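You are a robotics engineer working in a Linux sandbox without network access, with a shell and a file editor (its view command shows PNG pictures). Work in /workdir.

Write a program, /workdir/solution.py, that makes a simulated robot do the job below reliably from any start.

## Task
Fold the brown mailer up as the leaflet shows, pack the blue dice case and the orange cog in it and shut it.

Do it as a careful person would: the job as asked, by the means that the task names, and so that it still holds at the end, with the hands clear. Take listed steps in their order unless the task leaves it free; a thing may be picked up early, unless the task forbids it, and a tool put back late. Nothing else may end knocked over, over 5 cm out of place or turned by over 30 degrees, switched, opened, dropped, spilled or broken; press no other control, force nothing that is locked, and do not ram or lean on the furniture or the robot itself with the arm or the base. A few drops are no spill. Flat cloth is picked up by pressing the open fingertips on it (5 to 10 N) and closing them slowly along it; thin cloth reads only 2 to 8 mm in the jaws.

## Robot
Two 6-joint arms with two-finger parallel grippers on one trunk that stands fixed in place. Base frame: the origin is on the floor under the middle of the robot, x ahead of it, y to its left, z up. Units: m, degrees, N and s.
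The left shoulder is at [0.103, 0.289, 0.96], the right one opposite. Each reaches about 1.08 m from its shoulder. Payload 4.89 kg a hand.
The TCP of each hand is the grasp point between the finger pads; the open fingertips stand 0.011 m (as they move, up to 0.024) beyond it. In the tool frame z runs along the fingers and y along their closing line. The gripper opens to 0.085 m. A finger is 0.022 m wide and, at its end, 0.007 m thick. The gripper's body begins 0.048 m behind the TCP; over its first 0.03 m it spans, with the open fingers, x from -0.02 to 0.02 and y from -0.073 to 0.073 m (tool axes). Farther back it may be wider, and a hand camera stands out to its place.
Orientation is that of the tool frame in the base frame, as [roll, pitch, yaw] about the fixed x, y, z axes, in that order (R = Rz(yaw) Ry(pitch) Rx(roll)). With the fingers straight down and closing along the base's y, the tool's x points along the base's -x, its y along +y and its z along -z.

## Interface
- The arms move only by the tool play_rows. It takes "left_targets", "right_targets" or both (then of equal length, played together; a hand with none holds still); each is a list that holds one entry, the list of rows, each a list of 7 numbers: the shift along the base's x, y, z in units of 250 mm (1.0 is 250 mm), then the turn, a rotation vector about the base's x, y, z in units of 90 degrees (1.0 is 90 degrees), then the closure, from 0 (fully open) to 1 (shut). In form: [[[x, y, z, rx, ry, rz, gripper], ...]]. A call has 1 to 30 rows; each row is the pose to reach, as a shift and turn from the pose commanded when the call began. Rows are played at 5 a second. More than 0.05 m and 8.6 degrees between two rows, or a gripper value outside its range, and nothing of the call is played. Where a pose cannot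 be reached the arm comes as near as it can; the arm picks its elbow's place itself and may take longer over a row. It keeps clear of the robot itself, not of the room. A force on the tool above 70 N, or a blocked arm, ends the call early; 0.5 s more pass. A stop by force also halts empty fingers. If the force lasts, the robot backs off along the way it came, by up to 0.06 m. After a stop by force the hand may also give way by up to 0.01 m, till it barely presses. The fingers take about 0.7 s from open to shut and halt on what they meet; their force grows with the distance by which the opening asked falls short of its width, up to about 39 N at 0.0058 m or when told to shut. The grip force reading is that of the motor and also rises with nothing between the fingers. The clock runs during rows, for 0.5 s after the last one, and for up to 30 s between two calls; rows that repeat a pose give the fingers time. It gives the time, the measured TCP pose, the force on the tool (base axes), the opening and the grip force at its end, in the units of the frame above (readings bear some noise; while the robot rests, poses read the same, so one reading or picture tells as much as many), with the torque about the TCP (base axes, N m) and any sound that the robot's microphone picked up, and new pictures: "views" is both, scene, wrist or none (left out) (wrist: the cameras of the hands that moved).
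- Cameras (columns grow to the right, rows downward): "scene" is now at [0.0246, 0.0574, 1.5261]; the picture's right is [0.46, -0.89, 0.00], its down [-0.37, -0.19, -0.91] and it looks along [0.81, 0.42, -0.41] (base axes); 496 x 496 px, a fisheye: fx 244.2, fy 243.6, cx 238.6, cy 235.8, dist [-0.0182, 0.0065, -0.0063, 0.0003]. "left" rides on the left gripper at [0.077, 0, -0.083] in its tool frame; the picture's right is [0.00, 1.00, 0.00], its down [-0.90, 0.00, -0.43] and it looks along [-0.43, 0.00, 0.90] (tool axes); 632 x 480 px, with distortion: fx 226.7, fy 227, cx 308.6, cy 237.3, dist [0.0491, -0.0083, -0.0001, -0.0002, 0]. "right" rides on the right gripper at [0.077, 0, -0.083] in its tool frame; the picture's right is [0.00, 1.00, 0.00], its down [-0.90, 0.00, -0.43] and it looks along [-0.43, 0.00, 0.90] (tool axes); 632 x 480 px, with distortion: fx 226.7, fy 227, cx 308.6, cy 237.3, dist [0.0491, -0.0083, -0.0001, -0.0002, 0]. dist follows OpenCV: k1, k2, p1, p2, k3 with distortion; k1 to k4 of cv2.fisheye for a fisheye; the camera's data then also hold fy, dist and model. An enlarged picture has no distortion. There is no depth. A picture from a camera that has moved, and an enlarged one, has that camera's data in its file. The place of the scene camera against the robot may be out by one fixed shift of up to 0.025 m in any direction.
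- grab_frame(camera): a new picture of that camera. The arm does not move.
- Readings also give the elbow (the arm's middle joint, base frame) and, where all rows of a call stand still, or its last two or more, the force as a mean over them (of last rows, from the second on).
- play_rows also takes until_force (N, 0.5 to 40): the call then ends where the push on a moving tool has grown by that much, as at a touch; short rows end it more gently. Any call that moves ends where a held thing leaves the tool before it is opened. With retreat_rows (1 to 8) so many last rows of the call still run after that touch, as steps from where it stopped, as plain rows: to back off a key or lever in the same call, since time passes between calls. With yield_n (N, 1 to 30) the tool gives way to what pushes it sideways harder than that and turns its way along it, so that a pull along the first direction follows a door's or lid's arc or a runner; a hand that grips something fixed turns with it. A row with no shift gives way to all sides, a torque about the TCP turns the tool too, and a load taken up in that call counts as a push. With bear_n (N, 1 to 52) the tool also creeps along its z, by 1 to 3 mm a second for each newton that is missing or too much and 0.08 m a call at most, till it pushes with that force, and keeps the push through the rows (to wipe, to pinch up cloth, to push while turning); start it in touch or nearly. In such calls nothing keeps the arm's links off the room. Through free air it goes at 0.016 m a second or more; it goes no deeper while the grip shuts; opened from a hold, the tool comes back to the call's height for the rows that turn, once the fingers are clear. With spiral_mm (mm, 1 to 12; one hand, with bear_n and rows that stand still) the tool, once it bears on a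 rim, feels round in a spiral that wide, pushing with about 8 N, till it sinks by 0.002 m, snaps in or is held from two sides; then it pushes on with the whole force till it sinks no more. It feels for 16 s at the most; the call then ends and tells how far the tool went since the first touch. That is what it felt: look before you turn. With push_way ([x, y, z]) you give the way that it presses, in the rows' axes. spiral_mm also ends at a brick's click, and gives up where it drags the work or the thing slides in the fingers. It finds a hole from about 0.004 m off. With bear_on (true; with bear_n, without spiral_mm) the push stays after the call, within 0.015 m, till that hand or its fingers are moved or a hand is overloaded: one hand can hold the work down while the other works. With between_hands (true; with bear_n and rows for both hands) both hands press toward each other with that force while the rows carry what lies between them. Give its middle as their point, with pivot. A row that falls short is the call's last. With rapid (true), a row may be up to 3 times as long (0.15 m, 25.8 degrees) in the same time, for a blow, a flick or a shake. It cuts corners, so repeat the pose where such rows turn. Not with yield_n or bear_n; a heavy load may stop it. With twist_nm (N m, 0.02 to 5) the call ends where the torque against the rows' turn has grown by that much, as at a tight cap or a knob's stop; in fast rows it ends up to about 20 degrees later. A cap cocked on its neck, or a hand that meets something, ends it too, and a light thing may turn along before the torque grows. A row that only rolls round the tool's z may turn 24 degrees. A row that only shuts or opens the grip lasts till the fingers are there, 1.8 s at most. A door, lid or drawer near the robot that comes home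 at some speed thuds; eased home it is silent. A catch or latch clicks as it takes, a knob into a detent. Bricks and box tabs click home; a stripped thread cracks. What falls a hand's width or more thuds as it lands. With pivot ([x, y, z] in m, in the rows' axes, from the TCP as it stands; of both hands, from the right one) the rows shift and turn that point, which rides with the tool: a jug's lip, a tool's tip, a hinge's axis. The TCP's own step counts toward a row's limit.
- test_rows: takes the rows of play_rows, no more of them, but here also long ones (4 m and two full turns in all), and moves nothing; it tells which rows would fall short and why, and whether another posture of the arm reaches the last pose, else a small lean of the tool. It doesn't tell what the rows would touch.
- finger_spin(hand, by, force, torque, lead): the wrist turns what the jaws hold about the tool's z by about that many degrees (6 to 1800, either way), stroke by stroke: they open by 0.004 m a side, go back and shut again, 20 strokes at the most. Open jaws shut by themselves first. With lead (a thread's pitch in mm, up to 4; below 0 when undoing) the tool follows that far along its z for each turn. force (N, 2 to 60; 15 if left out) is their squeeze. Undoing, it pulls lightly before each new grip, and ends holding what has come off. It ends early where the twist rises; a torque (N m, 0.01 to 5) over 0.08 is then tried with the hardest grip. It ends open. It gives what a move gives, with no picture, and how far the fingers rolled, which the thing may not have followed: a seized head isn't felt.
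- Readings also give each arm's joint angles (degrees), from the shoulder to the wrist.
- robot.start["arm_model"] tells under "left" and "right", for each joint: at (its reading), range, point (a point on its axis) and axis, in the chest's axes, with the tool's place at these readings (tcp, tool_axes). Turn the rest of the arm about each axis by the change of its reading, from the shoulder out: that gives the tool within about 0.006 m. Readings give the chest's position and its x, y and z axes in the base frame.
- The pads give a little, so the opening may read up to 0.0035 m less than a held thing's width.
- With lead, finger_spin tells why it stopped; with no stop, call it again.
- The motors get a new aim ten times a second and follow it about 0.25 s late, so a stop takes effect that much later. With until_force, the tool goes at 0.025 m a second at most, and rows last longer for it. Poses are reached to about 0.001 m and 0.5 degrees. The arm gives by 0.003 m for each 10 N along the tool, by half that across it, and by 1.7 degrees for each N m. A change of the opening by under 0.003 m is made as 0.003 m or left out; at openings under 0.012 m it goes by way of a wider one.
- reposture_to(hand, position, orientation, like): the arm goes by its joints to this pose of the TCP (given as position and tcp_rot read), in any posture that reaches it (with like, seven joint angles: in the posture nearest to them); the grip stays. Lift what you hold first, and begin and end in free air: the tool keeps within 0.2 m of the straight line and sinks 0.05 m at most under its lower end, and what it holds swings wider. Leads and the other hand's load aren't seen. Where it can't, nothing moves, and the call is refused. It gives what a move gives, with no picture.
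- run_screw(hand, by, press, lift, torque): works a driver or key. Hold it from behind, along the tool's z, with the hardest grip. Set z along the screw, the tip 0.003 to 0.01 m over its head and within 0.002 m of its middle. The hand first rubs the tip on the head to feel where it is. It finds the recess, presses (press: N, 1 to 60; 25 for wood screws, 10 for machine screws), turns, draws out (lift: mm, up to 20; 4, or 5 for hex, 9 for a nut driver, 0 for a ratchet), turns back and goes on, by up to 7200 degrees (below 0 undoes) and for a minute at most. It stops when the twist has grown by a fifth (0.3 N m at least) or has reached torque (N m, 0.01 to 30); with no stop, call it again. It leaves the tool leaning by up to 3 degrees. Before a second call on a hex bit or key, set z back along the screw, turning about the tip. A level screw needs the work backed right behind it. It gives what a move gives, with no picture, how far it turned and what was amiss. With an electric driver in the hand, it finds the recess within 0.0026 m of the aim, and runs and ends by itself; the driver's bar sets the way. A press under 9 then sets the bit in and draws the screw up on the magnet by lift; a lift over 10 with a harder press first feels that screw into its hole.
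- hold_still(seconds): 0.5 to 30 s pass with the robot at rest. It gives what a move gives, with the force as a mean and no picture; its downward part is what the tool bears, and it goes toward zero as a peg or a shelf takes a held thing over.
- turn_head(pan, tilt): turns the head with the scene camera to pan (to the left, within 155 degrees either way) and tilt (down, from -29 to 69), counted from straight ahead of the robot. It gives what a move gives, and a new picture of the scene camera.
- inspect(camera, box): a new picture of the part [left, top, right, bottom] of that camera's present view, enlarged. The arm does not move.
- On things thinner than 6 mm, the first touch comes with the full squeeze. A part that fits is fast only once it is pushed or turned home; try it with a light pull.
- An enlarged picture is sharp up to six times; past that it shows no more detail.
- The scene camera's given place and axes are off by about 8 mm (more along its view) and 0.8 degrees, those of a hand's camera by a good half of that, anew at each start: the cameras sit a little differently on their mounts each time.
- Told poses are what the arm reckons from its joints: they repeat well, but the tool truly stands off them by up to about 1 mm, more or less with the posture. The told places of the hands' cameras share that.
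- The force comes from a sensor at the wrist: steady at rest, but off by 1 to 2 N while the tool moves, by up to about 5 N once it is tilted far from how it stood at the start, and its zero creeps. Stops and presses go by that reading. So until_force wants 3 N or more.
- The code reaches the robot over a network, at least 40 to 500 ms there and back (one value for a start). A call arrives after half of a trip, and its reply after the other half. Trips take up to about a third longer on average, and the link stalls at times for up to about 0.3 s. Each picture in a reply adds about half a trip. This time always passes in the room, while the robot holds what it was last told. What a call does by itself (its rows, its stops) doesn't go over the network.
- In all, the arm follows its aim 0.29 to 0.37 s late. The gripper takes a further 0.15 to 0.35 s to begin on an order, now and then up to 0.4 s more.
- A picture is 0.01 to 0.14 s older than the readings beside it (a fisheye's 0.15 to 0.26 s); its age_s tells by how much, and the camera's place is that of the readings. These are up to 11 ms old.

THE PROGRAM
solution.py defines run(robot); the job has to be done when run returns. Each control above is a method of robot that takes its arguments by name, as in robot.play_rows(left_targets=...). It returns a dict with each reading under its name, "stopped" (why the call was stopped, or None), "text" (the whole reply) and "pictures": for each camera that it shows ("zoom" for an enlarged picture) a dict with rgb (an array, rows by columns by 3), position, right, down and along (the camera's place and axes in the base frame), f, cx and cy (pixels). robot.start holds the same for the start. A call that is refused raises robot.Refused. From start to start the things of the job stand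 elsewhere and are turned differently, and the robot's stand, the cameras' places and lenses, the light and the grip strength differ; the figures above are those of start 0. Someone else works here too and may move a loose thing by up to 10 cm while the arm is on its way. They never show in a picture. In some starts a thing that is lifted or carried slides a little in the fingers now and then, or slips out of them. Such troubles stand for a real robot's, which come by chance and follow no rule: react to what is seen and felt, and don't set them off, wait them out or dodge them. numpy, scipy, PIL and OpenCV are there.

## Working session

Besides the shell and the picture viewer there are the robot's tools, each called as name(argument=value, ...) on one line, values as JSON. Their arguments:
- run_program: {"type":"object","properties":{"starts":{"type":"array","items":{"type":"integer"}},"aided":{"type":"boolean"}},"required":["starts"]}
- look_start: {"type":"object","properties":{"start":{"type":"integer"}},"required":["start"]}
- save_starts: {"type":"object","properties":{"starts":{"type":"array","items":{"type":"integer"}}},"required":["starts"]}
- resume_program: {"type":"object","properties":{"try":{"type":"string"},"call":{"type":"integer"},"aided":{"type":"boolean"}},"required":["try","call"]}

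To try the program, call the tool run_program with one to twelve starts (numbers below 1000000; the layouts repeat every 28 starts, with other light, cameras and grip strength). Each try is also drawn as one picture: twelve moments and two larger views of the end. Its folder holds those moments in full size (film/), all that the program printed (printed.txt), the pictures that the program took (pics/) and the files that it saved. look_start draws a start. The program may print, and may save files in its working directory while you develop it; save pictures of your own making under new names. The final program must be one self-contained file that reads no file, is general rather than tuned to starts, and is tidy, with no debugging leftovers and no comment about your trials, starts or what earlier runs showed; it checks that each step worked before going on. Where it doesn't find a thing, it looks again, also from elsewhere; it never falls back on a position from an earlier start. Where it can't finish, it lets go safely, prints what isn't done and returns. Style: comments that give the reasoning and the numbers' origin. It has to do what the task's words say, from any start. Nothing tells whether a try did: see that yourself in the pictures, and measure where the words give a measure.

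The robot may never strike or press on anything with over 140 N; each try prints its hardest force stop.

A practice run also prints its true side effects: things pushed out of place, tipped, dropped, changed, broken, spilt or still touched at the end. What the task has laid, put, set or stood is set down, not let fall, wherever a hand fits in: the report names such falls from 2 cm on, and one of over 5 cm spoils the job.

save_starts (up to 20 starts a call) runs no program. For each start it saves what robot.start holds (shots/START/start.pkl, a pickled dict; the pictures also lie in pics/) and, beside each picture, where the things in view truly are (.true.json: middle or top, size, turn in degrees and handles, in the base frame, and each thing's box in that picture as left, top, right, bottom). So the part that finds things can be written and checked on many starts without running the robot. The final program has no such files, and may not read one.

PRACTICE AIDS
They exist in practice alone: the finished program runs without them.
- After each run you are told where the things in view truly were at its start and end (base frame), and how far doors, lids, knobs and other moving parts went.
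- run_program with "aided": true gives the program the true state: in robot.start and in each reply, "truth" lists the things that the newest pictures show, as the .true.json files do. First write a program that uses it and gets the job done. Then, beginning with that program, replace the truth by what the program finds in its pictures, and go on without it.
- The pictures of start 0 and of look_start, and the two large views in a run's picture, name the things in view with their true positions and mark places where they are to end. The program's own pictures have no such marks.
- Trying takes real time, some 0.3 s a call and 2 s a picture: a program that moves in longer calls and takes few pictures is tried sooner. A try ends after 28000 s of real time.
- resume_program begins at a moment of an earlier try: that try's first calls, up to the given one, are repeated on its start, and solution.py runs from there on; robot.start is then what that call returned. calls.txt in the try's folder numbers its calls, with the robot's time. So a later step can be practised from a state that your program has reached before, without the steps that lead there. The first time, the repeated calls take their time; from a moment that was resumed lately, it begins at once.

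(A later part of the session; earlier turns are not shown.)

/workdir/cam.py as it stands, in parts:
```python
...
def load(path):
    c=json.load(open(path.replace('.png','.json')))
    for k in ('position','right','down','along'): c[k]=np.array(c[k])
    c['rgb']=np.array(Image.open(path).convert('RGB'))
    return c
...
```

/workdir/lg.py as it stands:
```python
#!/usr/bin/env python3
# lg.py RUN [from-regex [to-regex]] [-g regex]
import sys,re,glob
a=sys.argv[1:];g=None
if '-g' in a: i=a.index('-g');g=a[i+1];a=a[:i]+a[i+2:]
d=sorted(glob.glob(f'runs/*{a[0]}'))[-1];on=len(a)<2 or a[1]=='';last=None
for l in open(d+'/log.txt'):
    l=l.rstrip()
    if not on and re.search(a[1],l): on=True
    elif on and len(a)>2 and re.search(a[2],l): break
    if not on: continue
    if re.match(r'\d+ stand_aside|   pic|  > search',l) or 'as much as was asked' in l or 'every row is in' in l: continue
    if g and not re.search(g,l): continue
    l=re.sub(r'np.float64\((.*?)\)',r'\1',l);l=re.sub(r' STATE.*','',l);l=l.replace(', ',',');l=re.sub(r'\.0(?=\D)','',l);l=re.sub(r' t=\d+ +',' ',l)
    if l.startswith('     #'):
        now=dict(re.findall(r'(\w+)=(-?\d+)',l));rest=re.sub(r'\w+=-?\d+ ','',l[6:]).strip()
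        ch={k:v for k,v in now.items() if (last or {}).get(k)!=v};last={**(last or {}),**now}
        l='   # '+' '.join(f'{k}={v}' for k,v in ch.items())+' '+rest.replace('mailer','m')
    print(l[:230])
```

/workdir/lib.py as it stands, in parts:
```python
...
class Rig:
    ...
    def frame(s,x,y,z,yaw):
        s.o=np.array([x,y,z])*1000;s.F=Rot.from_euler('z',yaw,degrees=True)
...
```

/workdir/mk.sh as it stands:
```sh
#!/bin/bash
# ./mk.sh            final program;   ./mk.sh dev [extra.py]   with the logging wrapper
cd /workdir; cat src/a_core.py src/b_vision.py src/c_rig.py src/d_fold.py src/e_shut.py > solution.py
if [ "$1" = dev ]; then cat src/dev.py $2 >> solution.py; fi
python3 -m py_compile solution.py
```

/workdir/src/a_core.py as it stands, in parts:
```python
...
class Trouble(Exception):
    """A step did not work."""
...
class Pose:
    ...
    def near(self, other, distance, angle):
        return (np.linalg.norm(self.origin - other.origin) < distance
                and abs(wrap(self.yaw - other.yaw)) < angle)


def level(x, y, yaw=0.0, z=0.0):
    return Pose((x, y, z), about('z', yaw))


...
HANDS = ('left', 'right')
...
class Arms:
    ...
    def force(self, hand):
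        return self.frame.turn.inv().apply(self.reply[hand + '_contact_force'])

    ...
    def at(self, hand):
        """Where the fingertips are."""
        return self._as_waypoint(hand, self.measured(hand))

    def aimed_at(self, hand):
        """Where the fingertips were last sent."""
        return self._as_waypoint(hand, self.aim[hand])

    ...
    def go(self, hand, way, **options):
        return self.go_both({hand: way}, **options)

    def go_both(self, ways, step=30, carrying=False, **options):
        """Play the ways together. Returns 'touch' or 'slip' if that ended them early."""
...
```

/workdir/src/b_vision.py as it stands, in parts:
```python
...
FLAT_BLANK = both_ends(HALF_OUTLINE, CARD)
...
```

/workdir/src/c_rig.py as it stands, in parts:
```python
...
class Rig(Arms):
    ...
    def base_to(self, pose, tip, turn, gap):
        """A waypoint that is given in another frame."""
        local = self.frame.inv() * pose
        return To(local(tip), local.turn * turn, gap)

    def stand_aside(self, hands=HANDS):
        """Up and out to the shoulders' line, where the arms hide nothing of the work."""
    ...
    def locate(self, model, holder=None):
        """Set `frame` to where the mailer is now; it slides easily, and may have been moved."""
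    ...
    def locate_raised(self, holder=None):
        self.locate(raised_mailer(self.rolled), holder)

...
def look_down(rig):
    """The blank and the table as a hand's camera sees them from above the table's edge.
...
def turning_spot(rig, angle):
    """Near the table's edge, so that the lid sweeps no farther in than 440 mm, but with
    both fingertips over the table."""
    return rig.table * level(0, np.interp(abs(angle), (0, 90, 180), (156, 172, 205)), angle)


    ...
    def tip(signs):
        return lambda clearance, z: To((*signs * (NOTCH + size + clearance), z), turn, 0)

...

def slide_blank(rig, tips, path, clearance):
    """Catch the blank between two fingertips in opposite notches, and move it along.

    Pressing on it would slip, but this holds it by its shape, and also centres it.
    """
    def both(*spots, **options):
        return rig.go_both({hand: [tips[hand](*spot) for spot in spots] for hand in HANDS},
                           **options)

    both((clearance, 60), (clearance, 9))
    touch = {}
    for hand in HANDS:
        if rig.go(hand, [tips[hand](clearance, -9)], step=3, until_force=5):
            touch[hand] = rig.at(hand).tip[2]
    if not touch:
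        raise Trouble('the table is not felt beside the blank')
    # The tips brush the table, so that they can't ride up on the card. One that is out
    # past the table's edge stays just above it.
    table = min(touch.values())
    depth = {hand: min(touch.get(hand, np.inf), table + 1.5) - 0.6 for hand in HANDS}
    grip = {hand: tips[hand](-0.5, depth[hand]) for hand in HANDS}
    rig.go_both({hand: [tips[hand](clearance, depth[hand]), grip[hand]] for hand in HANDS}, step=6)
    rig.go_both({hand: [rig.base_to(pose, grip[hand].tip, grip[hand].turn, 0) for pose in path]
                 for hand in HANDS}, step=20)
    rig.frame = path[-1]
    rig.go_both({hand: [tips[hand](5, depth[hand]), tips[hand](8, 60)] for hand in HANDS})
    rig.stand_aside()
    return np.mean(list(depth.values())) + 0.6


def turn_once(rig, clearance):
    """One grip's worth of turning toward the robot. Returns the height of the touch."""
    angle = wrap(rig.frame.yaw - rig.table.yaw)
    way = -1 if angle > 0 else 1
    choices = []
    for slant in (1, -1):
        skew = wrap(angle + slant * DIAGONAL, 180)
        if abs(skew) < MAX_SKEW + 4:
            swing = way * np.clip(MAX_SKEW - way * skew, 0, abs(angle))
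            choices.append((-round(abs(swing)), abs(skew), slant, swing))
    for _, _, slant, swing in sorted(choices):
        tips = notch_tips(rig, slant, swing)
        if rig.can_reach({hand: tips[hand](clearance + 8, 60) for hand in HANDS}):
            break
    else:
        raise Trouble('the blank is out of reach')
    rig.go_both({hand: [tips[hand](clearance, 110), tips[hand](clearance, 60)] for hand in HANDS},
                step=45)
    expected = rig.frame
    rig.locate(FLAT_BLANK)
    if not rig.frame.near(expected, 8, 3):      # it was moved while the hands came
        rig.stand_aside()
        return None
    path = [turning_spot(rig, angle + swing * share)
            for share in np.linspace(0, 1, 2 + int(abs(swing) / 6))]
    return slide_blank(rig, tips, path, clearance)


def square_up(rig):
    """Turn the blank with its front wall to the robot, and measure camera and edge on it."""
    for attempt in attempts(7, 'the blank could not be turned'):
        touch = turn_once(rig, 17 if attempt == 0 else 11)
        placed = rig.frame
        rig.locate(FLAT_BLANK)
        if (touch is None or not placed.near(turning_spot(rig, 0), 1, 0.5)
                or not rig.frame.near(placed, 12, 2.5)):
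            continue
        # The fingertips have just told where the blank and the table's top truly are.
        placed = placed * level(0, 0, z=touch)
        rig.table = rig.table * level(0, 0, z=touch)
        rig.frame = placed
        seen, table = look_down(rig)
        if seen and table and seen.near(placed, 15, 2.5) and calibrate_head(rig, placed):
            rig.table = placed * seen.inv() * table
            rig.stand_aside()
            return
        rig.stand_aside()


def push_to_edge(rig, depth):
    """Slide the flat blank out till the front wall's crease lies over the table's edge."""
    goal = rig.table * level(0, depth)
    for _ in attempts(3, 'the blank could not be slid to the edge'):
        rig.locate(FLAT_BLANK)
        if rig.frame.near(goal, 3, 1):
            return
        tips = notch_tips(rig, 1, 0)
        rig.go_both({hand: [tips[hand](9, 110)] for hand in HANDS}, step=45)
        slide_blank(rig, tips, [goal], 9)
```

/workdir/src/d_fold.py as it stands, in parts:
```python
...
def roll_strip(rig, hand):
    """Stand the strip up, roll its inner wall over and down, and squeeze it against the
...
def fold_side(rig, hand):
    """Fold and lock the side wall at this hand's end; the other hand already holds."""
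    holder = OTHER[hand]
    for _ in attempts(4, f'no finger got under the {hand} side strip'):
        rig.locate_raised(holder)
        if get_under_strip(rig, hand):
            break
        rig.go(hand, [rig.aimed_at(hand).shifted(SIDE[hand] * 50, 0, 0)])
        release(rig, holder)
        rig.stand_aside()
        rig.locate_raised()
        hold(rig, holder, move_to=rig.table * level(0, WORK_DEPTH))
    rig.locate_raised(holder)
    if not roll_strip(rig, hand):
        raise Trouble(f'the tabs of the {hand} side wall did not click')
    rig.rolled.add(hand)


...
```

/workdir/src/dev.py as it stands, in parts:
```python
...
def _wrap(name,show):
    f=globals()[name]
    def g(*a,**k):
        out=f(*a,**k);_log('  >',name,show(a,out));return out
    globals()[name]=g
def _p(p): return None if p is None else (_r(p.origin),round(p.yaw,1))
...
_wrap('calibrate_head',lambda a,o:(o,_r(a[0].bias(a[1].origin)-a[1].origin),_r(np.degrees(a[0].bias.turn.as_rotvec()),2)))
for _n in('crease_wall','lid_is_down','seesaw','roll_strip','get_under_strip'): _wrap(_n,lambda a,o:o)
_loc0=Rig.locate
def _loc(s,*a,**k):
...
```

```bash
cd /workdir; python3 - <<'E'
import re
p='src/c_rig.py';s=open(p).read()
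a=s.index('def slide_blank');b=s.index('def turn_once')
s=s[:a]+'''def slide_blank(rig, tips, path, clearance):
    """Catch the blank between two fingertips in opposite notches, and move it along.

    Pressing on it would slip, but this holds it by its shape, and also centres it.
    Returns the blank's pose as the fingertips feel it, or None if one has slipped.
    """
    def both(clear, heights, **options):
        rig.go_both({hand: [tips[hand](clear, heights[hand])] for hand in HANDS}, **options)

    def everywhere(z):
        return dict.fromkeys(HANDS, z)

    both(clearance, everywhere(9))
    touch = {}
    for hand in HANDS:
        if rig.go(hand, [tips[hand](clearance, -7)], step=3, until_force=5):
            touch[hand] = rig.at(hand).tip[2]
    if not touch:
        raise Trouble('the table is not felt beside the blank')
    # The tips brush the table, so that they can't ride up on the card. One that is out
    # past the table's edge stays just above it, as does one that has met the card.
    table = min(touch.values())
    level_at = {hand: min(touch.get(hand, np.inf), table + 1.5) for hand in HANDS}
    brushing = {hand: z - 1 for hand, z in level_at.items()}
    both(clearance, brushing)
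    both(0.8, brushing, step=6)
    grip = {hand: rig.aimed_at(hand) for hand in HANDS}
    rig.go_both({hand: [rig.base_to(pose, grip[hand].tip, grip[hand].turn, 0) for pose in path]
                 for hand in HANDS}, step=14)
    rig.frame = path[-1]

    # The table's friction has held the tips back. Just off it, they close in once more.
    hovering = {hand: z + 0.6 for hand, z in level_at.items()}
    both(3, hovering)
    both(-1, hovering, step=1.5)
    left, right = (rig.at(hand).tip for hand in HANDS)
    span = tips['right'](0, 0).tip - tips['left'](0, 0).tip
    misfit = (right - left - span)[:2]
    twist = np.degrees((span[0] * misfit[1] - span[1] * misfit[0]) / (span @ span))
    squeeze = (rig.force('right') - rig.force('left')) @ span / np.linalg.norm(span) / 2
    felt = rig.frame * level(*(left + right)[:2] / 2, twist, np.mean(list(level_at.values())))
    both(5, hovering)
    both(8, everywhere(60))
    rig.stand_aside()
    return felt if squeeze > 2 and max(left[2], right[2]) < table + 2.5 else None


'''+s[b:]
s=s.replace('''"""One grip's worth of turning toward the robot. Returns the height of the touch."""''','''"""One grip's worth of turning toward the robot. Returns what slide_blank does."""''')
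a=s.index('        touch = turn_once');b=s.index('        seen, table = look_down(rig)\n        if seen and table and seen.near(placed')
s=s[:a]+'''        placed = turn_once(rig, 17 if attempt == 0 else 12)
        rig.locate(FLAT_BLANK)
        if not (placed and placed.near(turning_spot(rig, 0), 5, 1.5)
                and rig.frame.near(placed, 12, 2.5)):
            continue
        # The fingertips have just told where the blank and the table's top truly are.
        rig.frame = placed
        rig.table.origin[2] = placed.origin[2]
'''+s[b:]
s=s.replace('''        rig.go_both({hand: [tips[hand](9, 110)] for hand in HANDS}, step=45)
''','''        rig.go_both({hand: [tips[hand](9, 110), tips[hand](9, 60)] for hand in HANDS}, step=45)
''')
open(p,'w').write(s)
p='src/d_fold.py';s=open(p).read()
s=s.replace('''    rig.locate_raised(holder)
    if not roll_strip(rig, hand):''','''    if not roll_strip(rig, hand):''')
open(p,'w').write(s)
p='src/dev.py';s=open(p).read()
s=s.replace("'roll_strip','get_under_strip'): _wrap(_n,lambda a,o:o)","'roll_strip','get_under_strip'): _wrap(_n,lambda a,o:o)\n_wrap('slide_blank',lambda a,o:_p(o))")
open(p,'w').write(s)
E
./mk.sh dev; python3 - <<'E'
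import json,glob
for s in range(28):
    f=glob.glob(f'/workdir/shots/{s}/pics/*scene*.true.json')[0]
    T=json.load(open(f));T=T if isinstance(T,list) else T.get('things',T)
    print(s,[(t['name'].split()[-1],[round(v*1000) for v in t['centre'][:2]],round(t['yaw'])) for t in T if t['name'] in('brown mailer','blue dice case','orange cog')])
E
```

```text
0 [('mailer', [766, 132], 18), ('case', [874, -245], -152), ('cog', [847, 447], 31)]
1 [('mailer', [577, 14], 133), ('case', [752, -289], 148), ('cog', [555, 327], 54)]
2 [('mailer', [762, 48], -66), ('case', [656, -337], 164), ('cog', [821, 310], 134)]
3 [('mailer', [655, 60], -91), ('case', [777, -140], -140), ('cog', [719, 383], -38)]
4 [('mailer', [725, 109], -133), ('case', [862, -203], -153), ('cog', [654, 321], -144)]
5 [('mailer', [642, -33], -90), ('case', [807, -295], -178), ('cog', [825, 233], 151)]
6 [('mailer', [734, 109], 150), ('case', [646, -351], -5), ('cog', [588, 334], -167)]
7 [('mailer', [659, -2], 109), ('case', [620, -310], 22), ('cog', [660, 316], -74)]
8 [('mailer', [636, -125], -43), ('case', [671, -386], 44), ('cog', [555, 118], 120)]
9 [('mailer', [639, -51], -43), ('case', [605, -276], 72), ('cog', [556, 278], -46)]
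10 [('mailer', [747, 4], 30), ('case', [924, -231], -162), ('cog', [866, 292], 150)]
11 [('mailer', [640, -56], -10), ('case', [593, -494], -147), ('cog', [808, 212], 53)]
12 [('mailer', [733, -114], -133), ('case', [623, -386], -133), ('cog', [674, 167], 77)]
13 [('mailer', [612, 64], -101), ('case', [641, -388], -19), ('cog', [619, 348], -83)]
14 [('mailer', [694, -166], -32), ('case', [502, -361], 127), ('cog', [665, 146], -104)]
15 [('mailer', [733, 22], 104), ('case', [634, -454], 67), ('cog', [785, 329], -77)]
16 [('mailer', [708, -7], -172), ('case', [606, -416], -178), ('cog', [878, 375], 168)]
17 [('mailer', [681, -30], -148), ('case', [635, -345], -22), ('cog', [621, 175], 117)]
18 [('mailer', [784, -32], 114), ('case', [629, -488], -61), ('cog', [608, 264], -95)]
19 [('mailer', [690, 90], -155), ('case', [774, -274], 165), ('cog', [890, 282], -123)]
20 [('mailer', [622, 100], -101), ('case', [710, -179], 31), ('cog', [828, 328], -107)]
21 [('mailer', [658, -77], -101), ('case', [777, -414], 114), ('cog', [825, 88], -126)]
22 [('mailer', [777, -156], 46), ('case', [815, -413], 114), ('cog', [533, 111], -37)]
23 [('mailer', [698, -111], -134), ('case', [463, -377], 70), ('cog', [846, 131], 25)]
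24 [('mailer', [694, -121], 86), ('case', [579, -430], -108), ('cog', [687, 203], -18)]
25 [('mailer', [611, -126], -150), ('case', [628, -466], 50), ('cog', [516, 187], -10)]
26 [('mailer', [506, -49], -99), ('case', [701, -249], 29), ('cog', [682, 160], 62)]
27 [('mailer', [741, 153], 140), ('case', [709, -269], -35), ('cog', [674, 431], -46)]
```

run_program(starts=[5,1,16,22,8,27], aided=true)

```text
start 5: the program ran to its end; ended at 41 s after 26 calls; force stops 1, the hardest at 70 N; side effects: none; picture: runs/033_start5/film.png
truly, at the start (base frame, m): brown mailer middle [0.642, -0.033, 0.741], turned -90.0 degrees; blue dice case middle [0.807, -0.295, 0.749], turned -178.0 degrees; brown mailer inside top [0.646, -0.033, 0.743], turned -90.0 degrees; orange cog middle [0.825, 0.233, 0.748], turned 151.0 degrees; brown mailer right inner wall middle [0.641, -0.227, 0.741], turned to 0.0 degrees (shut 90.0, open 0.0); brown mailer right wall top middle [0.641, -0.193, 0.741], turned to 0.0 degrees (shut 90.0, open 0.0); brown mailer right back ear middle [0.726, -0.147, 0.741], turned to 0.0 degrees (shut 90.0, open 0.0); brown mailer right outer wall middle [0.641, -0.158, 0.741], turned to -0.0 degrees (shut 90.0, open 0.0); brown mailer right lid wing middle [0.811, -0.138, 0.741], turned to 0.0 degrees (shut 90.0, open 0.0); brown mailer right front ear middle [0.557, -0.146, 0.741], turned to -0.0 degrees (shut 90.0, open 0.0); brown mailer left inner wall middle [0.642, 0.161, 0.741], turned to 0.0 degrees (shut 90.0, open 0.0); brown mailer left wall top middle [0.642, 0.127, 0.741], turned to 0.0 degrees (shut 90.0, open 0.0); brown mailer left outer wall middle [0.642, 0.092, 0.741], turned to -0.0 degrees (shut 90.0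, open 0.0); brown mailer left front ear middle [0.558, 0.081, 0.741], turned to -0.0 degrees (shut 90.0, open 0.0); brown mailer left back ear middle [0.726, 0.081, 0.741], turned to 0.0 degrees (shut 90.0, open 0.0); brown mailer back wall middle [0.727, -0.033, 0.741], turned to -0.0 degrees (shut 90.0, open 0.0)
truly, at the end (base frame, m): brown mailer middle [0.642, -0.033, 0.741], turned -90.0 degrees; blue dice case middle [0.694, -0.445, 0.749], turned -180.0 degrees; brown mailer inside top [0.646, -0.033, 0.743], turned -90.0 degrees; orange cog middle [0.825, 0.233, 0.748], turned 151.0 degrees; brown mailer right inner wall middle [0.641, -0.227, 0.741], turned to 0.0 degrees (shut 90.0, open 0.0); brown mailer right wall top middle [0.641, -0.193, 0.741], turned to 0.0 degrees (shut 90.0, open 0.0)
truly, parts that move: brown mailer right inner wall turns from 90 (shut) to 0 (open) degrees: 0 at the start, 0 to 0 on the way, 0 at the end; brown mailer right wall top turns from 90 (shut) to 0 (open) degrees: 0 at the start, 0 to 0 on the way, 0 at the end; brown mailer right back ear turns from 90 (shut) to 0 (open) degrees: 0 at the start, 0 to 0 on the way, 0 at the end; brown mailer right outer wall turns from 90 (shut) to 0 (open) degrees: -0 at the start, -0 to -0 on the way, -0 at the end; brown mailer right lid wing turns from 90 (shut) to 0 (open) degrees: 0 at the start, 0 to 0 on the way, 0 at the end; brown mailer right front ear turns from 90 (shut) to 0 (open) degrees: -0 at the start, -0 to -0 on the way, -0 at the end; brown mailer left inner wall turns from 90 (shut) to 0 (open) degrees: 0 at the start, 0 to 0 on the way, 0 at the end; brown mailer left wall top turns from 90 (shut) to 0 (open) degrees: 0 at the start, 0 to 0 on the way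, 0 at the end
Stopped, because a move was stopped: stopped in row 4 (right hand): the force on the tool passed its limit at 70 N (the readings are from after the stop); the commanded pose is now the measured one. Not done: folding the mailer, packing it, shutting it.

start 1: the program ran to its end; ended at 181 s after 121 calls; force stops 0; side effects: none; picture: runs/033_start1/film.png
truly, at the start (base frame, m): brown mailer middle [0.577, 0.014, 0.741], turned 133.0 degrees; blue dice case middle [0.752, -0.289, 0.749], turned 148.0 degrees; brown mailer inside top [0.574, 0.012, 0.743], turned 133.0 degrees; orange cog middle [0.555, 0.327, 0.748], turned 54.0 degrees; brown mailer left lid wing middle [0.524, -0.178, 0.741], turned to 0.0 degrees (shut 90.0, open 0.0); brown mailer left back ear middle [0.592, -0.126, 0.741], turned to 0.0 degrees (shut 90.0, open 0.0); brown mailer lid middle [0.453, -0.101, 0.741], turned to -0.0 degrees (shut 90.0, open 0.0); brown mailer back wall middle [0.514, -0.044, 0.741], turned to -0.0 degrees (shut 90.0, open 0.0); brown mailer tuck flap middle [0.394, -0.155, 0.741], turned to -0.0 degrees (shut 90.0, open 0.0); brown mailer left outer wall middle [0.662, -0.077, 0.741], turned to -0.0 degrees (shut 90.0, open 0.0); brown mailer left wall top middle [0.685, -0.103, 0.741], turned to 0.0 degrees (shut 90.0, open 0.0); brown mailer left inner wall middle [0.709, -0.128, 0.741], turned to 0.0 degrees (shut 90.0, open 0.0); brown mailer right front ear middle [0.561, 0.155, 0.741], turned to -0.0 degrees (shut 90.0, open 0.0); brown mailer right lid wing middle [0.381, -0.024, 0.741], turned to 0.0 degrees (shut 90.0, open 0.0); brown mailer right back ear middle [0.438, 0.041, 0.741], turned to 0.0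 degrees (shut 90.0, open 0.0); brown mailer left front ear middle [0.716, -0.012, 0.741], turned to -0.0 degrees (shut 90.0, open 0.0)
truly, at the end (base frame, m): brown mailer middle [0.418, 0.001, 0.742], turned -91.0 degrees; blue dice case middle [0.586, -0.448, 0.749], turned 179.0 degrees; brown mailer inside top [0.422, 0.001, 0.743], turned -91.0 degrees; orange cog middle [0.593, 0.443, 0.748], turned 54.0 degrees; brown mailer left inner wall middle [0.421, 0.195, 0.742], turned to 0.0 degrees (shut 90.0, open 0.0); brown mailer right inner wall middle [0.415, -0.193, 0.742], turned to 0.0 degrees (shut 90.0, open 0.0); brown mailer left wall top middle [0.421, 0.161, 0.742], turned to 0.0 degrees (shut 90.0, open 0.0); brown mailer right wall top middle [0.416, -0.159, 0.742], turned to 0.1 degrees (shut 90.0, open 0.0)
truly, parts that move: brown mailer left lid wing turns from 90 (shut) to 0 (open) degrees: 0 at the start, 0 to 0 on the way, 0 at the end; brown mailer left back ear turns from 90 (shut) to 0 (open) degrees: 0 at the start, 0 to 0.7 on the way, 0.7 at the end; brown mailer lid turns from 90 (shut) to 0 (open) degrees: -0 at the start, -0 to -0 on the way, 0 at the end; brown mailer back wall turns from 90 (shut) to 0 (open) degrees: -0 at the start, -0 to -0 on the way, 0 at the end; brown mailer tuck flap turns from 90 (shut) to 0 (open) degrees: -0 at the start, -0 to -0 on the way, 0 at the end; brown mailer left outer wall turns from 90 (shut) to 0 (open) degrees: -0 at the start, -0 to -0 on the way, -0 at the end; brown mailer left wall top turns from 90 (shut) to 0 (open) degrees: 0 at the start, 0 to 0 on the way, 0 at the end; brown mailer left inner wall turns from 90 (shut) to 0 (open) degrees: 0 at the start, 0 to 0 on the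 way, 0 at the end
Stopped, because the blank could not be slid to the edge. Not done: folding the mailer, packing it, shutting it.

start 16: the program ran to its end; ended at 206 s after 131 calls; force stops 0; side effects: none; picture: runs/033_start16/film.png
truly, at the start (base frame, m): brown mailer middle [0.708, -0.007, 0.741], turned -172.0 degrees; blue dice case middle [0.606, -0.416, 0.749], turned -178.0 degrees; brown mailer inside top [0.708, -0.011, 0.743], turned -172.0 degrees; orange cog middle [0.878, 0.375, 0.748], turned 168.0 degrees; brown mailer right front ear middle [0.584, 0.061, 0.741], turned to -0.0 degrees (shut 90.0, open 0.0); brown mailer front wall middle [0.696, 0.077, 0.741], turned to 0.0 degrees (shut 90.0, open 0.0); brown mailer right outer wall middle [0.584, -0.024, 0.741], turned to -0.0 degrees (shut 90.0, open 0.0); brown mailer left front ear middle [0.809, 0.091, 0.741], turned to -0.0 degrees (shut 90.0, open 0.0); brown mailer right wall top middle [0.549, -0.029, 0.741], turned to -0.0 degrees (shut 90.0, open 0.0); brown mailer right inner wall middle [0.515, -0.034, 0.741], turned to -0.0 degrees (shut 90.0, open 0.0); brown mailer right lid wing middle [0.626, -0.19, 0.741], turned to 0.0 degrees (shut 90.0, open 0.0); brown mailer right back ear middle [0.606, -0.106, 0.741], turned to 0.0 degrees (shut 90.0, open 0.0); brown mailer left outer wall middle [0.831, 0.01, 0.741], turned to -0.0 degrees (shut 90.0, open 0.0); brown mailer back wall middle [0.719, -0.092, 0.741], turned to -0.0 degrees (shut 90.0, open 0.0); brown mailer left wall top middle [0.866, 0.014, 0.741], turned to 0.0 degrees (shut 90.0, open 0.0); brown mailer lid middle [0.731, -0.175, 0.741], turned to -0.0 degrees (shut 90.0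, open 0.0)
truly, at the end (base frame, m): brown mailer middle [0.57, 0.007, 0.766], turned -89.0 degrees; blue dice case middle [0.606, -0.416, 0.749], turned -178.0 degrees; orange cog middle [0.732, 0.447, 0.748], turned 168.0 degrees; brown mailer left inner wall middle [0.568, 0.201, 0.766], turned to 0.3 degrees (shut 90.0, open 0.0); brown mailer left front ear middle [0.525, 0.117, 0.822], turned to -30.8 degrees (shut 90.0, open 0.0); brown mailer right inner wall middle [0.573, -0.187, 0.767], turned to 1.1 degrees (shut 90.0, open 0.0); brown mailer left wall top middle [0.568, 0.167, 0.766], turned to -0.3 degrees (shut 90.0, open 0.0); brown mailer right front ear middle [0.527, -0.104, 0.822], turned to -30.8 degrees (shut 90.0, open 0.0); brown mailer right wall top middle [0.572, -0.153, 0.766], turned to 1.0 degrees (shut 90.0, open 0.0); brown mailer left outer wall middle [0.569, 0.132, 0.766], turned to 0.0 degrees (shut 90.0, open 0.0)
truly, parts that move: brown mailer right front ear turns from 90 (shut) to 0 (open) degrees: -0 at the start, -61.5 to -0 on the way, -30.8 at the end; brown mailer front wall turns from 90 (shut) to 0 (open) degrees: 0 at the start, -2.9 to 157.7 on the way, 92.9 at the end; brown mailer right outer wall turns from 90 (shut) to 0 (open) degrees: -0 at the start, -0 to 0.3 on the way, 0 at the end; brown mailer left front ear turns from 90 (shut) to 0 (open) degrees: -0 at the start, -61.5 to 0.1 on the way, -30.8 at the end; brown mailer right wall top turns from 90 (shut) to 0 (open) degrees: -0 at the start, -0 to 1.1 on the way, 1 at the end; brown mailer right inner wall turns from 90 (shut) to 0 (open) degrees: -0 at the start, -0 to 1.2 on the way, 1.1 at the end; brown mailer right lid wing turns from 90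 (shut) to 0 (open) degrees: 0 at the start, 0 to 0 on the way, 0 at the end; brown mailer right back ear turns from 90 (shut) to 0 (open) degrees: 0 at the start, 0 to 0.2 on the way, -0 at the end
Stopped, because the mailer is not to be seen. Not done: folding the mailer, packing it, shutting it.

start 22: the program ran to its end; ended at 694 s after 397 calls; force stops 0; side effects: none; picture: runs/033_start22/film.png
truly, at the start (base frame, m): brown mailer middle [0.777, -0.156, 0.741], turned 46.0 degrees; blue dice case middle [0.815, -0.413, 0.749], turned 114.0 degrees; brown mailer inside top [0.774, -0.153, 0.743], turned 46.0 degrees; orange cog middle [0.533, 0.111, 0.748], turned -37.0 degrees; brown mailer left inner wall middle [0.643, -0.297, 0.741], turned to 0.0 degrees (shut 90.0, open 0.0); brown mailer tuck flap middle [0.596, 0.016, 0.741], turned to -0.0 degrees (shut 90.0, open 0.0); brown mailer left wall top middle [0.667, -0.272, 0.741], turned to 0.0 degrees (shut 90.0, open 0.0); brown mailer left outer wall middle [0.691, -0.247, 0.741], turned to -0.0 degrees (shut 90.0, open 0.0); brown mailer left back ear middle [0.638, -0.181, 0.741], turned to 0.0 degrees (shut 90.0, open 0.0); brown mailer lid middle [0.654, -0.039, 0.741], turned to -0.0 degrees (shut 90.0, open 0.0); brown mailer right lid wing middle [0.727, 0.037, 0.741], turned to 0.0 degrees (shut 90.0, open 0.0); brown mailer left front ear middle [0.76, -0.297, 0.741], turned to -0.0 degrees (shut 90.0, open 0.0); brown mailer left lid wing middle [0.582, -0.116, 0.741], turned to 0.0 degrees (shut 90.0, open 0.0); brown mailer back wall middle [0.715, -0.097, 0.741], turned to -0.0 degrees (shut 90.0, open 0.0); brown mailer right back ear middle [0.795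, -0.016, 0.741], turned to 0.0 degrees (shut 90.0, open 0.0)
truly, at the end (base frame, m): brown mailer middle [0.573, 0.008, 0.741], turned -90.0 degrees; blue dice case middle [0.582, -0.042, 0.752], turned -176.0 degrees; brown mailer inside top [0.577, 0.008, 0.743], turned -90.0 degrees; orange cog middle [0.568, 0.023, 0.751], turned -41.0 degrees
truly, parts that move: brown mailer left inner wall turns from 90 (shut) to 0 (open) degrees: 0 at the start, 0 to 100.5 on the way, 87.4 at the end; brown mailer tuck flap turns from 90 (shut) to 0 (open) degrees: -0 at the start, -0 to 110.4 on the way, 88.1 at the end; brown mailer left wall top turns from 90 (shut) to 0 (open) degrees: 0 at the start, -0.3 to 94 on the way, 91.9 at the end; brown mailer left outer wall turns from 90 (shut) to 0 (open) degrees: -0 at the start, -0.2 to 90.4 on the way, 89.6 at the end; brown mailer left back ear turns from 90 (shut) to 0 (open) degrees: 0 at the start, -74.8 to 162.6 on the way, 89.5 at the end; brown mailer lid turns from 90 (shut) to 0 (open) degrees: -0 at the start, -2.1 to 91.4 on the way, 91.4 at the end; brown mailer right lid wing turns from 90 (shut) to 0 (open) degrees: 0 at the start, 0 to 159.6 on the way, 91.6 at the end; brown mailer left front ear turns from 90 (shut) to 0 (open) degrees: -0 at the start, -72.9 to 163.1 on the way, 89.5 at the end
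Stopped, because the lid does not stay shut. Not done: shutting it.

start 8: the program ran to its end; ended at 180 s after 141 calls; force stops 1, the hardest at 70 N; side effects: none; picture: runs/033_start8/film.png
truly, at the start (base frame, m): brown mailer middle [0.636, -0.125, 0.741], turned -43.0 degrees; blue dice case middle [0.671, -0.386, 0.749], turned 44.0 degrees; brown mailer inside top [0.638, -0.123, 0.743], turned -43.0 degrees; orange cog middle [0.555, 0.118, 0.748], turned 120.0 degrees; brown mailer right front ear middle [0.661, -0.265, 0.741], turned to -0.0 degrees (shut 90.0, open 0.0); brown mailer right inner wall middle [0.777, -0.258, 0.741], turned to 0.0 degrees (shut 90.0, open 0.0); brown mailer left back ear middle [0.61, 0.014, 0.741], turned to 0.0 degrees (shut 90.0, open 0.0); brown mailer left inner wall middle [0.494, 0.007, 0.741], turned to 0.0 degrees (shut 90.0, open 0.0); brown mailer right wall top middle [0.752, -0.235, 0.741], turned to 0.0 degrees (shut 90.0, open 0.0); brown mailer left wall top middle [0.519, -0.016, 0.741], turned to 0.0 degrees (shut 90.0, open 0.0); brown mailer left outer wall middle [0.544, -0.04, 0.741], turned to -0.0 degrees (shut 90.0, open 0.0); brown mailer right outer wall middle [0.727, -0.211, 0.741], turned to -0.0 degrees (shut 90.0, open 0.0); brown mailer left lid wing middle [0.675, 0.07, 0.741], turned to 0.0 degrees (shut 90.0, open 0.0); brown mailer front wall middle [0.577, -0.188, 0.741], turned to 0.0 degrees (shut 90.0, open 0.0); brown mailer left front ear middle [0.495, -0.109, 0.741], turned to -0.0 degrees (shut 90.0, open 0.0); brown mailer back wall middle [0.694, -0.063, 0.741], turned to -0.0 degrees (shut 90.0, open 0.0)
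truly, at the end (base frame, m): brown mailer middle [0.397, 0.012, 0.742], turned -98.0 degrees; blue dice case middle [0.586, -0.444, 0.749], turned 0.0 degrees; brown mailer inside top [0.401, 0.011, 0.743], turned -98.0 degrees; orange cog middle [0.573, 0.445, 0.748], turned 117.0 degrees; brown mailer left inner wall middle [0.424, 0.204, 0.742], turned to 0.4 degrees (shut 90.0, open 0.0); brown mailer left wall top middle [0.419, 0.17, 0.742], turned to 0.0 degrees (shut 90.0, open 0.0); brown mailer right inner wall middle [0.371, -0.181, 0.742], turned to 0.2 degrees (shut 90.0, open 0.0); brown mailer right wall top middle [0.375, -0.147, 0.742], turned to -0.3 degrees (shut 90.0, open 0.0)
truly, parts that move: brown mailer right front ear turns from 90 (shut) to 0 (open) degrees: -0 at the start, -0 to 1.3 on the way, 0.6 at the end; brown mailer right inner wall turns from 90 (shut) to 0 (open) degrees: 0 at the start, 0 to 0.4 on the way, 0.2 at the end; brown mailer left back ear turns from 90 (shut) to 0 (open) degrees: 0 at the start, 0 to 0.3 on the way, 0.3 at the end; brown mailer left inner wall turns from 90 (shut) to 0 (open) degrees: 0 at the start, 0 to 0.4 on the way, 0.4 at the end; brown mailer right wall top turns from 90 (shut) to 0 (open) degrees: 0 at the start, -0.8 to 0.2 on the way, -0.3 at the end; brown mailer left wall top turns from 90 (shut) to 0 (open) degrees: 0 at the start, -0.6 to 0 on the way, 0 at the end; brown mailer left outer wall turns from 90 (shut) to 0 (open) degrees: -0 at the start, -0 to 1.1 on the way, 0.4 at the end; brown mailer right outer wall turns from 90 (shut) to 0 (open) degrees: -0 at the start, -0.1 to 1 on the way, 0.1 at the end
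Stopped, because a move was stopped: stopped in row 3 (right hand): the force on the tool passed its limit at 70 N (the readings are from after the stop); the commanded pose is now the measured one. Not done: folding the mailer, packing it, shutting it.

start 27: the program ran to its end; ended at 38 s after 21 calls; force stops 0; side effects: none; picture: runs/033_start27/film.png
truly, at the start (base frame, m): brown mailer middle [0.741, 0.153, 0.741], turned 140.0 degrees; blue dice case middle [0.709, -0.269, 0.749], turned -35.0 degrees; brown mailer inside top [0.738, 0.15, 0.743], turned 140.0 degrees; orange cog middle [0.674, 0.431, 0.748], turned -46.0 degrees; brown mailer tuck flap middle [0.58, -0.038, 0.741], turned to -0.0 degrees (shut 90.0, open 0.0); brown mailer right front ear middle [0.708, 0.291, 0.741], turned to -0.0 degrees (shut 90.0, open 0.0); brown mailer right inner wall middle [0.593, 0.278, 0.741], turned to 0.0 degrees (shut 90.0, open 0.0); brown mailer lid middle [0.632, 0.023, 0.741], turned to -0.0 degrees (shut 90.0, open 0.0); brown mailer right wall top middle [0.619, 0.256, 0.741], turned to 0.0 degrees (shut 90.0, open 0.0); brown mailer left lid wing middle [0.712, -0.045, 0.741], turned to 0.0 degrees (shut 90.0, open 0.0); brown mailer right outer wall middle [0.645, 0.234, 0.741], turned to -0.0 degrees (shut 90.0, open 0.0); brown mailer right lid wing middle [0.551, 0.091, 0.741], turned to 0.0 degrees (shut 90.0, open 0.0); brown mailer back wall middle [0.686, 0.087, 0.741], turned to -0.0 degrees (shut 90.0, open 0.0); brown mailer left back ear middle [0.774, 0.015, 0.741], turned to 0.0 degrees (shut 90.0, open 0.0); brown mailer front wall middle [0.796, 0.218, 0.741], turned to 0.0 degrees (shut 90.0, open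 0.0); brown mailer right back ear middle [0.6, 0.162, 0.741], turned to 0.0 degrees (shut 90.0, open 0.0)
truly, at the end (base frame, m): brown mailer middle [0.741, 0.153, 0.741], turned 140.0 degrees; blue dice case middle [0.709, -0.269, 0.749], turned -35.0 degrees; brown mailer inside top [0.738, 0.15, 0.743], turned 140.0 degrees; orange cog middle [0.674, 0.431, 0.748], turned -46.0 degrees; brown mailer right inner wall middle [0.593, 0.278, 0.741], turned to 0.0 degrees (shut 90.0, open 0.0); brown mailer right wall top middle [0.619, 0.256, 0.741], turned to 0.0 degrees (shut 90.0, open 0.0); brown mailer right outer wall middle [0.645, 0.234, 0.741], turned to -0.0 degrees (shut 90.0, open 0.0); brown mailer right front ear middle [0.708, 0.291, 0.741], turned to -0.0 degrees (shut 90.0, open 0.0)
truly, parts that move: brown mailer tuck flap turns from 90 (shut) to 0 (open) degrees: -0 at the start, -0 to -0 on the way, -0 at the end; brown mailer right front ear turns from 90 (shut) to 0 (open) degrees: -0 at the start, -0 to -0 on the way, -0 at the end; brown mailer right inner wall turns from 90 (shut) to 0 (open) degrees: 0 at the start, 0 to 0 on the way, 0 at the end; brown mailer lid turns from 90 (shut) to 0 (open) degrees: -0 at the start, -0 to -0 on the way, -0 at the end; brown mailer right wall top turns from 90 (shut) to 0 (open) degrees: 0 at the start, 0 to 0 on the way, 0 at the end; brown mailer left lid wing turns from 90 (shut) to 0 (open) degrees: 0 at the start, 0 to 0 on the way, 0 at the end; brown mailer right outer wall turns from 90 (shut) to 0 (open) degrees: -0 at the start, -0 to -0 on the way, -0 at the end; brown mailer right lid wing turns from 90 (shut) to 0 (open) degrees: 0 at the start, 0 to 0 on the way, 0 at the end
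Stopped, because the flat mailer is not to be seen. Not done: folding the mailer, packing it, shutting it.
```

```bash
cd /workdir; echo 5; ./lg.py 033_start5 'clear_space' | tail -14; echo 27;  ./lg.py 033_start27 | head -30; grep search runs/033_start27/log.txt; echo 1; ./lg.py 033_start1 'square_up' -g '==|>|#|!'
```

```text
5
17 pick:728 | r [261.8,166.1,7.7] F[0.3,1,-0.2] w85.1
18 pick:729 | r [261.9,165.3,7] F[0.9,0.2,-0.8] w39.9
19 clear_space:773 | r [410.9,52.3,19.3] F[0.1,0.7,-1.2] w39.9
20 set_down:749 touch | r [411.1,52.4,6.6] F[1,0.1,0.1] w39.9
   ! ['stops so far: 1,the hardest at 70 N','stopped in row 4 (right hand): the force on the tool passed its limit at 70 N (the readings are from after the stop); the commanded pose is now the measured one']
   ! ['stops so far: 1,the hardest at 70 N']
22 let_go:738 | l [-492.1,-196.1,290.2] F[-0.7,1.2,-0.5] w85.1
   ! ['stops so far: 1,the hardest at 70 N']
23 let_go:739 | l [-492.3,-196.4,350] F[-0.6,1.1,-0.3] w85.1
   ! ['stops so far: 1,the hardest at 70 N']
24 let_go:738 | r [411.3,51.6,11.2] F[0.5,0.9,-0.9] w58.8
   ! ['stops so far: 1,the hardest at 70 N']
25 let_go:739 | r [411.3,51.3,71.1] F[0.8,0.6,-1.2] w58.8
   ! ['stops so far: 1,the hardest at 70 N']
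27
== survey () after call 1
  > find_table ([477.7,0,740],-89.7)
4 look_down:636 | l [77,70.3,329.2] F[-0.1,0.7,-0.9] w0.0
  > fit_mailer None
  > find_table ([504.3,0,740],-89.8)
  > find_table ([477.5,0,740],-89.5)
9 look_down:636 | l [80.2,72.7,329.9] F[0.3,0.8,0.3] w0.0
  > fit_mailer None
  > find_table ([504.1,0,740],-89.8)
  > find_table ([477.7,0,740],-89.6)
14 look_down:636 | l [79.9,72.7,329.7] F[-0.4,-0,-0.2] w0.0
  > fit_mailer None
  > find_table ([504.3,0,740],-89.8)
17 let_go:738 | l [80.1,72.5,329.3] F[0.8,0.4,-0.9] w11.9
18 let_go:739 | l [80.2,72.2,389.5] F[0.1,1.1,-1.3] w11.9
19 let_go:738 | r [-207,647.1,289.8] F[-0.1,0.1,-0.1] w85.3
20 let_go:739 | r [-207.3,646.9,350.3] F[0.2,-0.1,-0.5] w85.3
  > search_mailer ([720.8, 161.4, 740.0], np.float64(138.3))
  > search_mailer ([741.1, 154.1, 740.0], np.float64(138.3))
  > search_mailer ([724.2, 162.0, 740.0], np.float64(138.5))
  > search_mailer ([738.9, 154.4, 740.0], np.float64(138.5))
  > search_mailer ([724.7, 161.6, 740.0], np.float64(138.4))
  > search_mailer ([739.3, 153.9, 740.0], np.float64(138.4))
1
== square_up () after call 41
  > fit_mailer ([575.5,8.8,740],132.1)
  > locate moved ([-0.2,-0.1,0],-0)
   #  m[3,-5,1]/1 case[-346,298,9]/47 cog[311,-304,8]/-78
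  > slide_blank ([529.8,-1.8,739.8],179.5)
  > fit_mailer ([529.1,-7.3,740],177.8)
  > locate moved ([0.9,5.6,0],-1.6)
   #  m[-1,-5,2]/1 case[-73,438,9]/1 cog[-47,-452,8]/-124
  > fit_mailer ([528.9,-6.9,740],177.8)
  > locate moved ([0.2,-0.5,0],-0)
   #  m[-1,-5,2]/1 case[-74,439,9]/1 cog[-47,-452,8]/-124
  > slide_blank ([514,-1.6,739.8],-90.6)
  > fit_mailer ([514.4,-6.7,740],-90.8)
  > locate moved ([5,0.5,0],-0.2)
   #  m[-5,0,2]/1 case[440,78,9]/-90 cog[-451,72,8]/145
  > fit_mailer ([514.3,-0.6,739.8],-90)
  > find_table ([360.9,0,739.8],-89.7)
  > fit_mailer ([514.6,-6.5,740.1],-90.8)
  > calibrate_head (True,[-11.6,12.6,-1.1],[0.65,-0.37,-0])
== start_long_walls () after call 77
  > fit_mailer ([513.9,-1.8,739.8],-90.6)
  > locate moved ([0.2,-0.1,0],-0)
   #  m[0,1,2]/1 case[445,77,9]/-90 cog[-446,74,8]/145
  > slide_blank ([417.6,0,739.9],-90.4)
  > fit_mailer ([419.1,1.1,739.8],-91.6)
  > locate moved ([-0.8,1.4,0],-1.3)
   #  m[1,1,2]/1 case[444,179,9]/-89 cog[-447,161,8]/146
  > slide_blank None
  > fit_mailer ([417.4,2.7,739.8],-91.8)
  > locate moved ([-2.5,-0.4,0],-1.4)
   #  m[1,2,2]/1 case[445,182,9]/-89 cog[-446,162,8]/146
  > slide_blank None
```

```bash
cd /workdir; echo 8; ./lg.py 033_start8 'square_up' | tail -62; echo 16; ./lg.py 033_start16 'set_long_walls' | tail -14
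```

```text
8
89 slide_blank:845 | l [-151.8,-69.9,-0.5] F[-23.1,-11,0.9] w0 | r [151.8,69.1,0.4] F[22.6,10.5,1] w0.0
90 slide_blank:852 | l [-152.8,-73.2,-0.4] F[-5.5,-3.1,-0.6] w0 | r [152.2,71.6,-0.5] F[5.6,2.2,0.6] w0.0
91 slide_blank:853 | l [-153.6,-74.8,59.5] F[-0.2,-0.7,-0.9] w0 | r [153.2,74.7,60.3] F[0.9,0.7,0.2] w0.0
  > slide_blank ([408.4,-4.2,739.2],-90.8)
  > fit_mailer ([408,-4.2,739.4],-90.5)
  > locate moved ([0.1,-0.8,0],0.3)
   #  m[-7,6,3]/0 case[438,182,10]/90 cog[-451,161,9]/-153
94 seesaw:962 | l [-18.8,-111.5,11] F[-1.5,-1.2,-0.3] w0 | r [129.2,244.2,34] F[4,-2.1,0.9] w0.0
   #  m[-7,6,3]/0
96 seesaw:965 | l [-18.6,-110.7,-8.8] F[-1.1,-0.9,0.4] w0.0
   # FW=-3 m[-7,4,14]/0/t12
98 seesaw:966 | r [59.3,244.7,31.8] F[3.6,-1.5,0.8] w0.0
   #  m[-7,4,13]/0/t12
100 seesaw:967 | l [-17.8,-110.9,11.1] F[-0.9,-1.2,-0.8] w0.0
   # FW=-2 m[-8,4,12]/0/t10
102 seesaw:968 | l [-45.6,11.5,45] F[-1.2,-1.2,-0.8] w0.0
   #  m[-8,4,12]/1/t10
104 seesaw:969 | l [-45.6,11.8,10.6] F[-2,-0.6,1.2] w0.0
   # BW=5 L=4 m[-9,4,7]/1/t5
106 seesaw:970 | l [-45.6,11.8,3.5] F[-5.7,-6.2,28.4] w0.0
   # RBE=1 m[-9,6,2]/4
108 seesaw:971 | r [59.9,99.8,190.8] F[3.9,-2.3,0.9] w0.0
   #  m[-9,6,2]/4
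111 seesaw:973 | r [189.8,149.6,170] F[1.1,-0.3,0.1] w0.0
   #  m[-9,6,2]/4
  > seesaw False
113 start_long_walls:993 | l [-202,-8.1,111.5] F[-1.2,-0.9,-0.6] w0.0
   #  m[-9,5,3]/4
  > fit_mailer ([406.5,-2.6,739.4],-86.9)
  > locate moved ([-1.6,-1.5,0],3.6)
   #  m[-7,7,3]/1 case[450,156,10]/87 cog[-438,190,9]/-156
117 push_to_edge:913 | l [-154.5,-75.7,61] F[-0.2,-0.7,-0.2] w0 | r [154.1,74.5,59.9] F[0.3,0.2,0.4] w0.0
118 slide_blank:823 | l [-154.2,-75.7,9.7] F[-0.6,-0.5,-0.1] w0 | r [154.4,75.1,9.1] F[-0.1,0.4,0.8] w0.0
119 slide_blank:826 | l [-154.4,-75.8,-6.1] F[-0.5,-0.9,0.2] w0.0
120 slide_blank:826 touch | r [154.2,74.9,-0.4] F[0,0.4,0.9] w0.0
121 slide_blank:835 | l [-154.3,-75.8,1.8] F[-0,-0.8,-0.6] w0 | r [154.2,76,-0.7] F[0.3,-0.4,1.6] w0.0
122 slide_blank:836 | l [-146.6,-67.8,1.6] F[-0.5,-1.4,-0.2] w0 | r [146.8,68.1,-0.6] F[1.7,1.1,3.8] w0.0
123 slide_blank:838 | l [-149.3,-60.5,0.8] F[-0.3,-0.5,0.1] w0 | r [151.4,55.4,-0.5] F[-2.2,1.8,3.7] w0.0
124 slide_blank:844 | l [-148.3,-70,2.9] F[-0.1,-0.9,-0.5] w0 | r [147.9,70,-0.4] F[-0.5,-0.6,1.9] w0.0
125 slide_blank:845 | l [-144,-65.5,3.1] F[0,-1,-0.4] w0 | r [144.1,66,-0.4] F[0.1,0.3,0.7] w0.0
126 slide_blank:852 | l [-150.5,-72.1,2.9] F[0,-0.7,-0.1] w0 | r [150.7,71.4,-0.4] F[0.1,-0.6,0] w0.0
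127 slide_blank:853 | l [-153.3,-75.1,60.6] F[-0.3,-0.4,-0.6] w0 | r [153.7,75.1,59.7] F[-0.1,1,0.1] w0.0
  > slide_blank None
  > fit_mailer ([394.3,4.2,739.4],-97.9)
  > locate moved ([-8.1,-9.6,0],-7)
   #  m[-9,6,3]/1 case[418,251,10]/98 cog[-461,117,9]/-145
130 push_to_edge:913 | l [-154.2,-76.6,61.7] F[0.1,-0.3,0.3] w0 | r [154.4,75.4,60] F[0.3,-0.1,0.3] w0.0
131 slide_blank:823 | l [-154.1,-75.9,10.2] F[0.2,-0.7,-0.1] w0 | r [153.9,75.9,9.1] F[-0.6,-0.1,0.7] w0.0
132 slide_blank:826 | l [-154.1,-76.2,-5.9] F[0,-0.8,0.3] w0.0
133 slide_blank:826 touch | r [154.3,75.7,-0.9] F[-0.2,0.1,1.5] w0.0
134 slide_blank:835 | l [-154.3,-76.2,0.7] F[0.2,-0.9,-1.2] w0 | r [154.3,75.7,-0.9] F[0.5,0.1,3.8] w0.0
135 slide_blank:836 | l [-145.9,-68.5,1.1] F[-0.4,-1,-0.3] w0 | r [146.6,67.3,-0.6] F[1,1.8,2.6] w0.0
   ! ['stops so far: 1,the hardest at 70 N','stopped in row 3 (right hand): the force on the tool passed its limit at 70 N (the readings are from after the stop); the commanded pose is now the measured one']
   ! ['stops so far: 1,the hardest at 70 N']
137 let_go:738 | l [-139.7,-70.4,1.4] F[-0,-0.7,-0.3] w12.1
   ! ['stops so far: 1,the hardest at 70 N']
138 let_go:739 | l [-140.1,-70.4,61.7] F[-0.3,-0.2,-0.7] w12.1
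   ! ['stops so far: 1,the hardest at 70 N']
139 let_go:738 | r [145.5,77.8,-0.6] F[0.8,0.3,0.9] w12.1
   ! ['stops so far: 1,the hardest at 70 N']
140 let_go:739 | r [145.7,77.8,59.4] F[-0.3,0.7,-0.1] w12.1
   ! ['stops so far: 1,the hardest at 70 N']
16
   # FW=156 LFE=-54 RFE=-54 m[-2,9,1]/2
  > crease_wall 20.300000000000004
119 set_long_walls:1042 | r [229.7,-60.4,149.9] F[0,-0.1,-0.2] w0.0
   # FW=93 LFE=-31 RFE=-31 m[-2,9,2]/2
   ! ['stopped in row 4 (left hand): the held thing left the tool; the commanded pose is now the measured one']
122 set_long_walls:1044 | l [-230.3,-29.8,150] F[0.6,0.1,0.3] w70.8
   #  m[-3,14,26]/2/t26
== fold_ears () after call 123
  > fit_mailer None
  > fit_mailer None
127 let_go:738 | l [-453.6,-112.9,291.1] F[-0,0.2,0.3] w82.8
128 let_go:739 | l [-453.7,-112.8,350.7] F[0.2,0.2,0.2] w82.8
129 let_go:738 | r [466.3,-99.7,289.6] F[0.1,0.2,-0.3] w12.0
130 let_go:739 | r [466.5,-99.4,350] F[0,-0.6,0] w12.0
```

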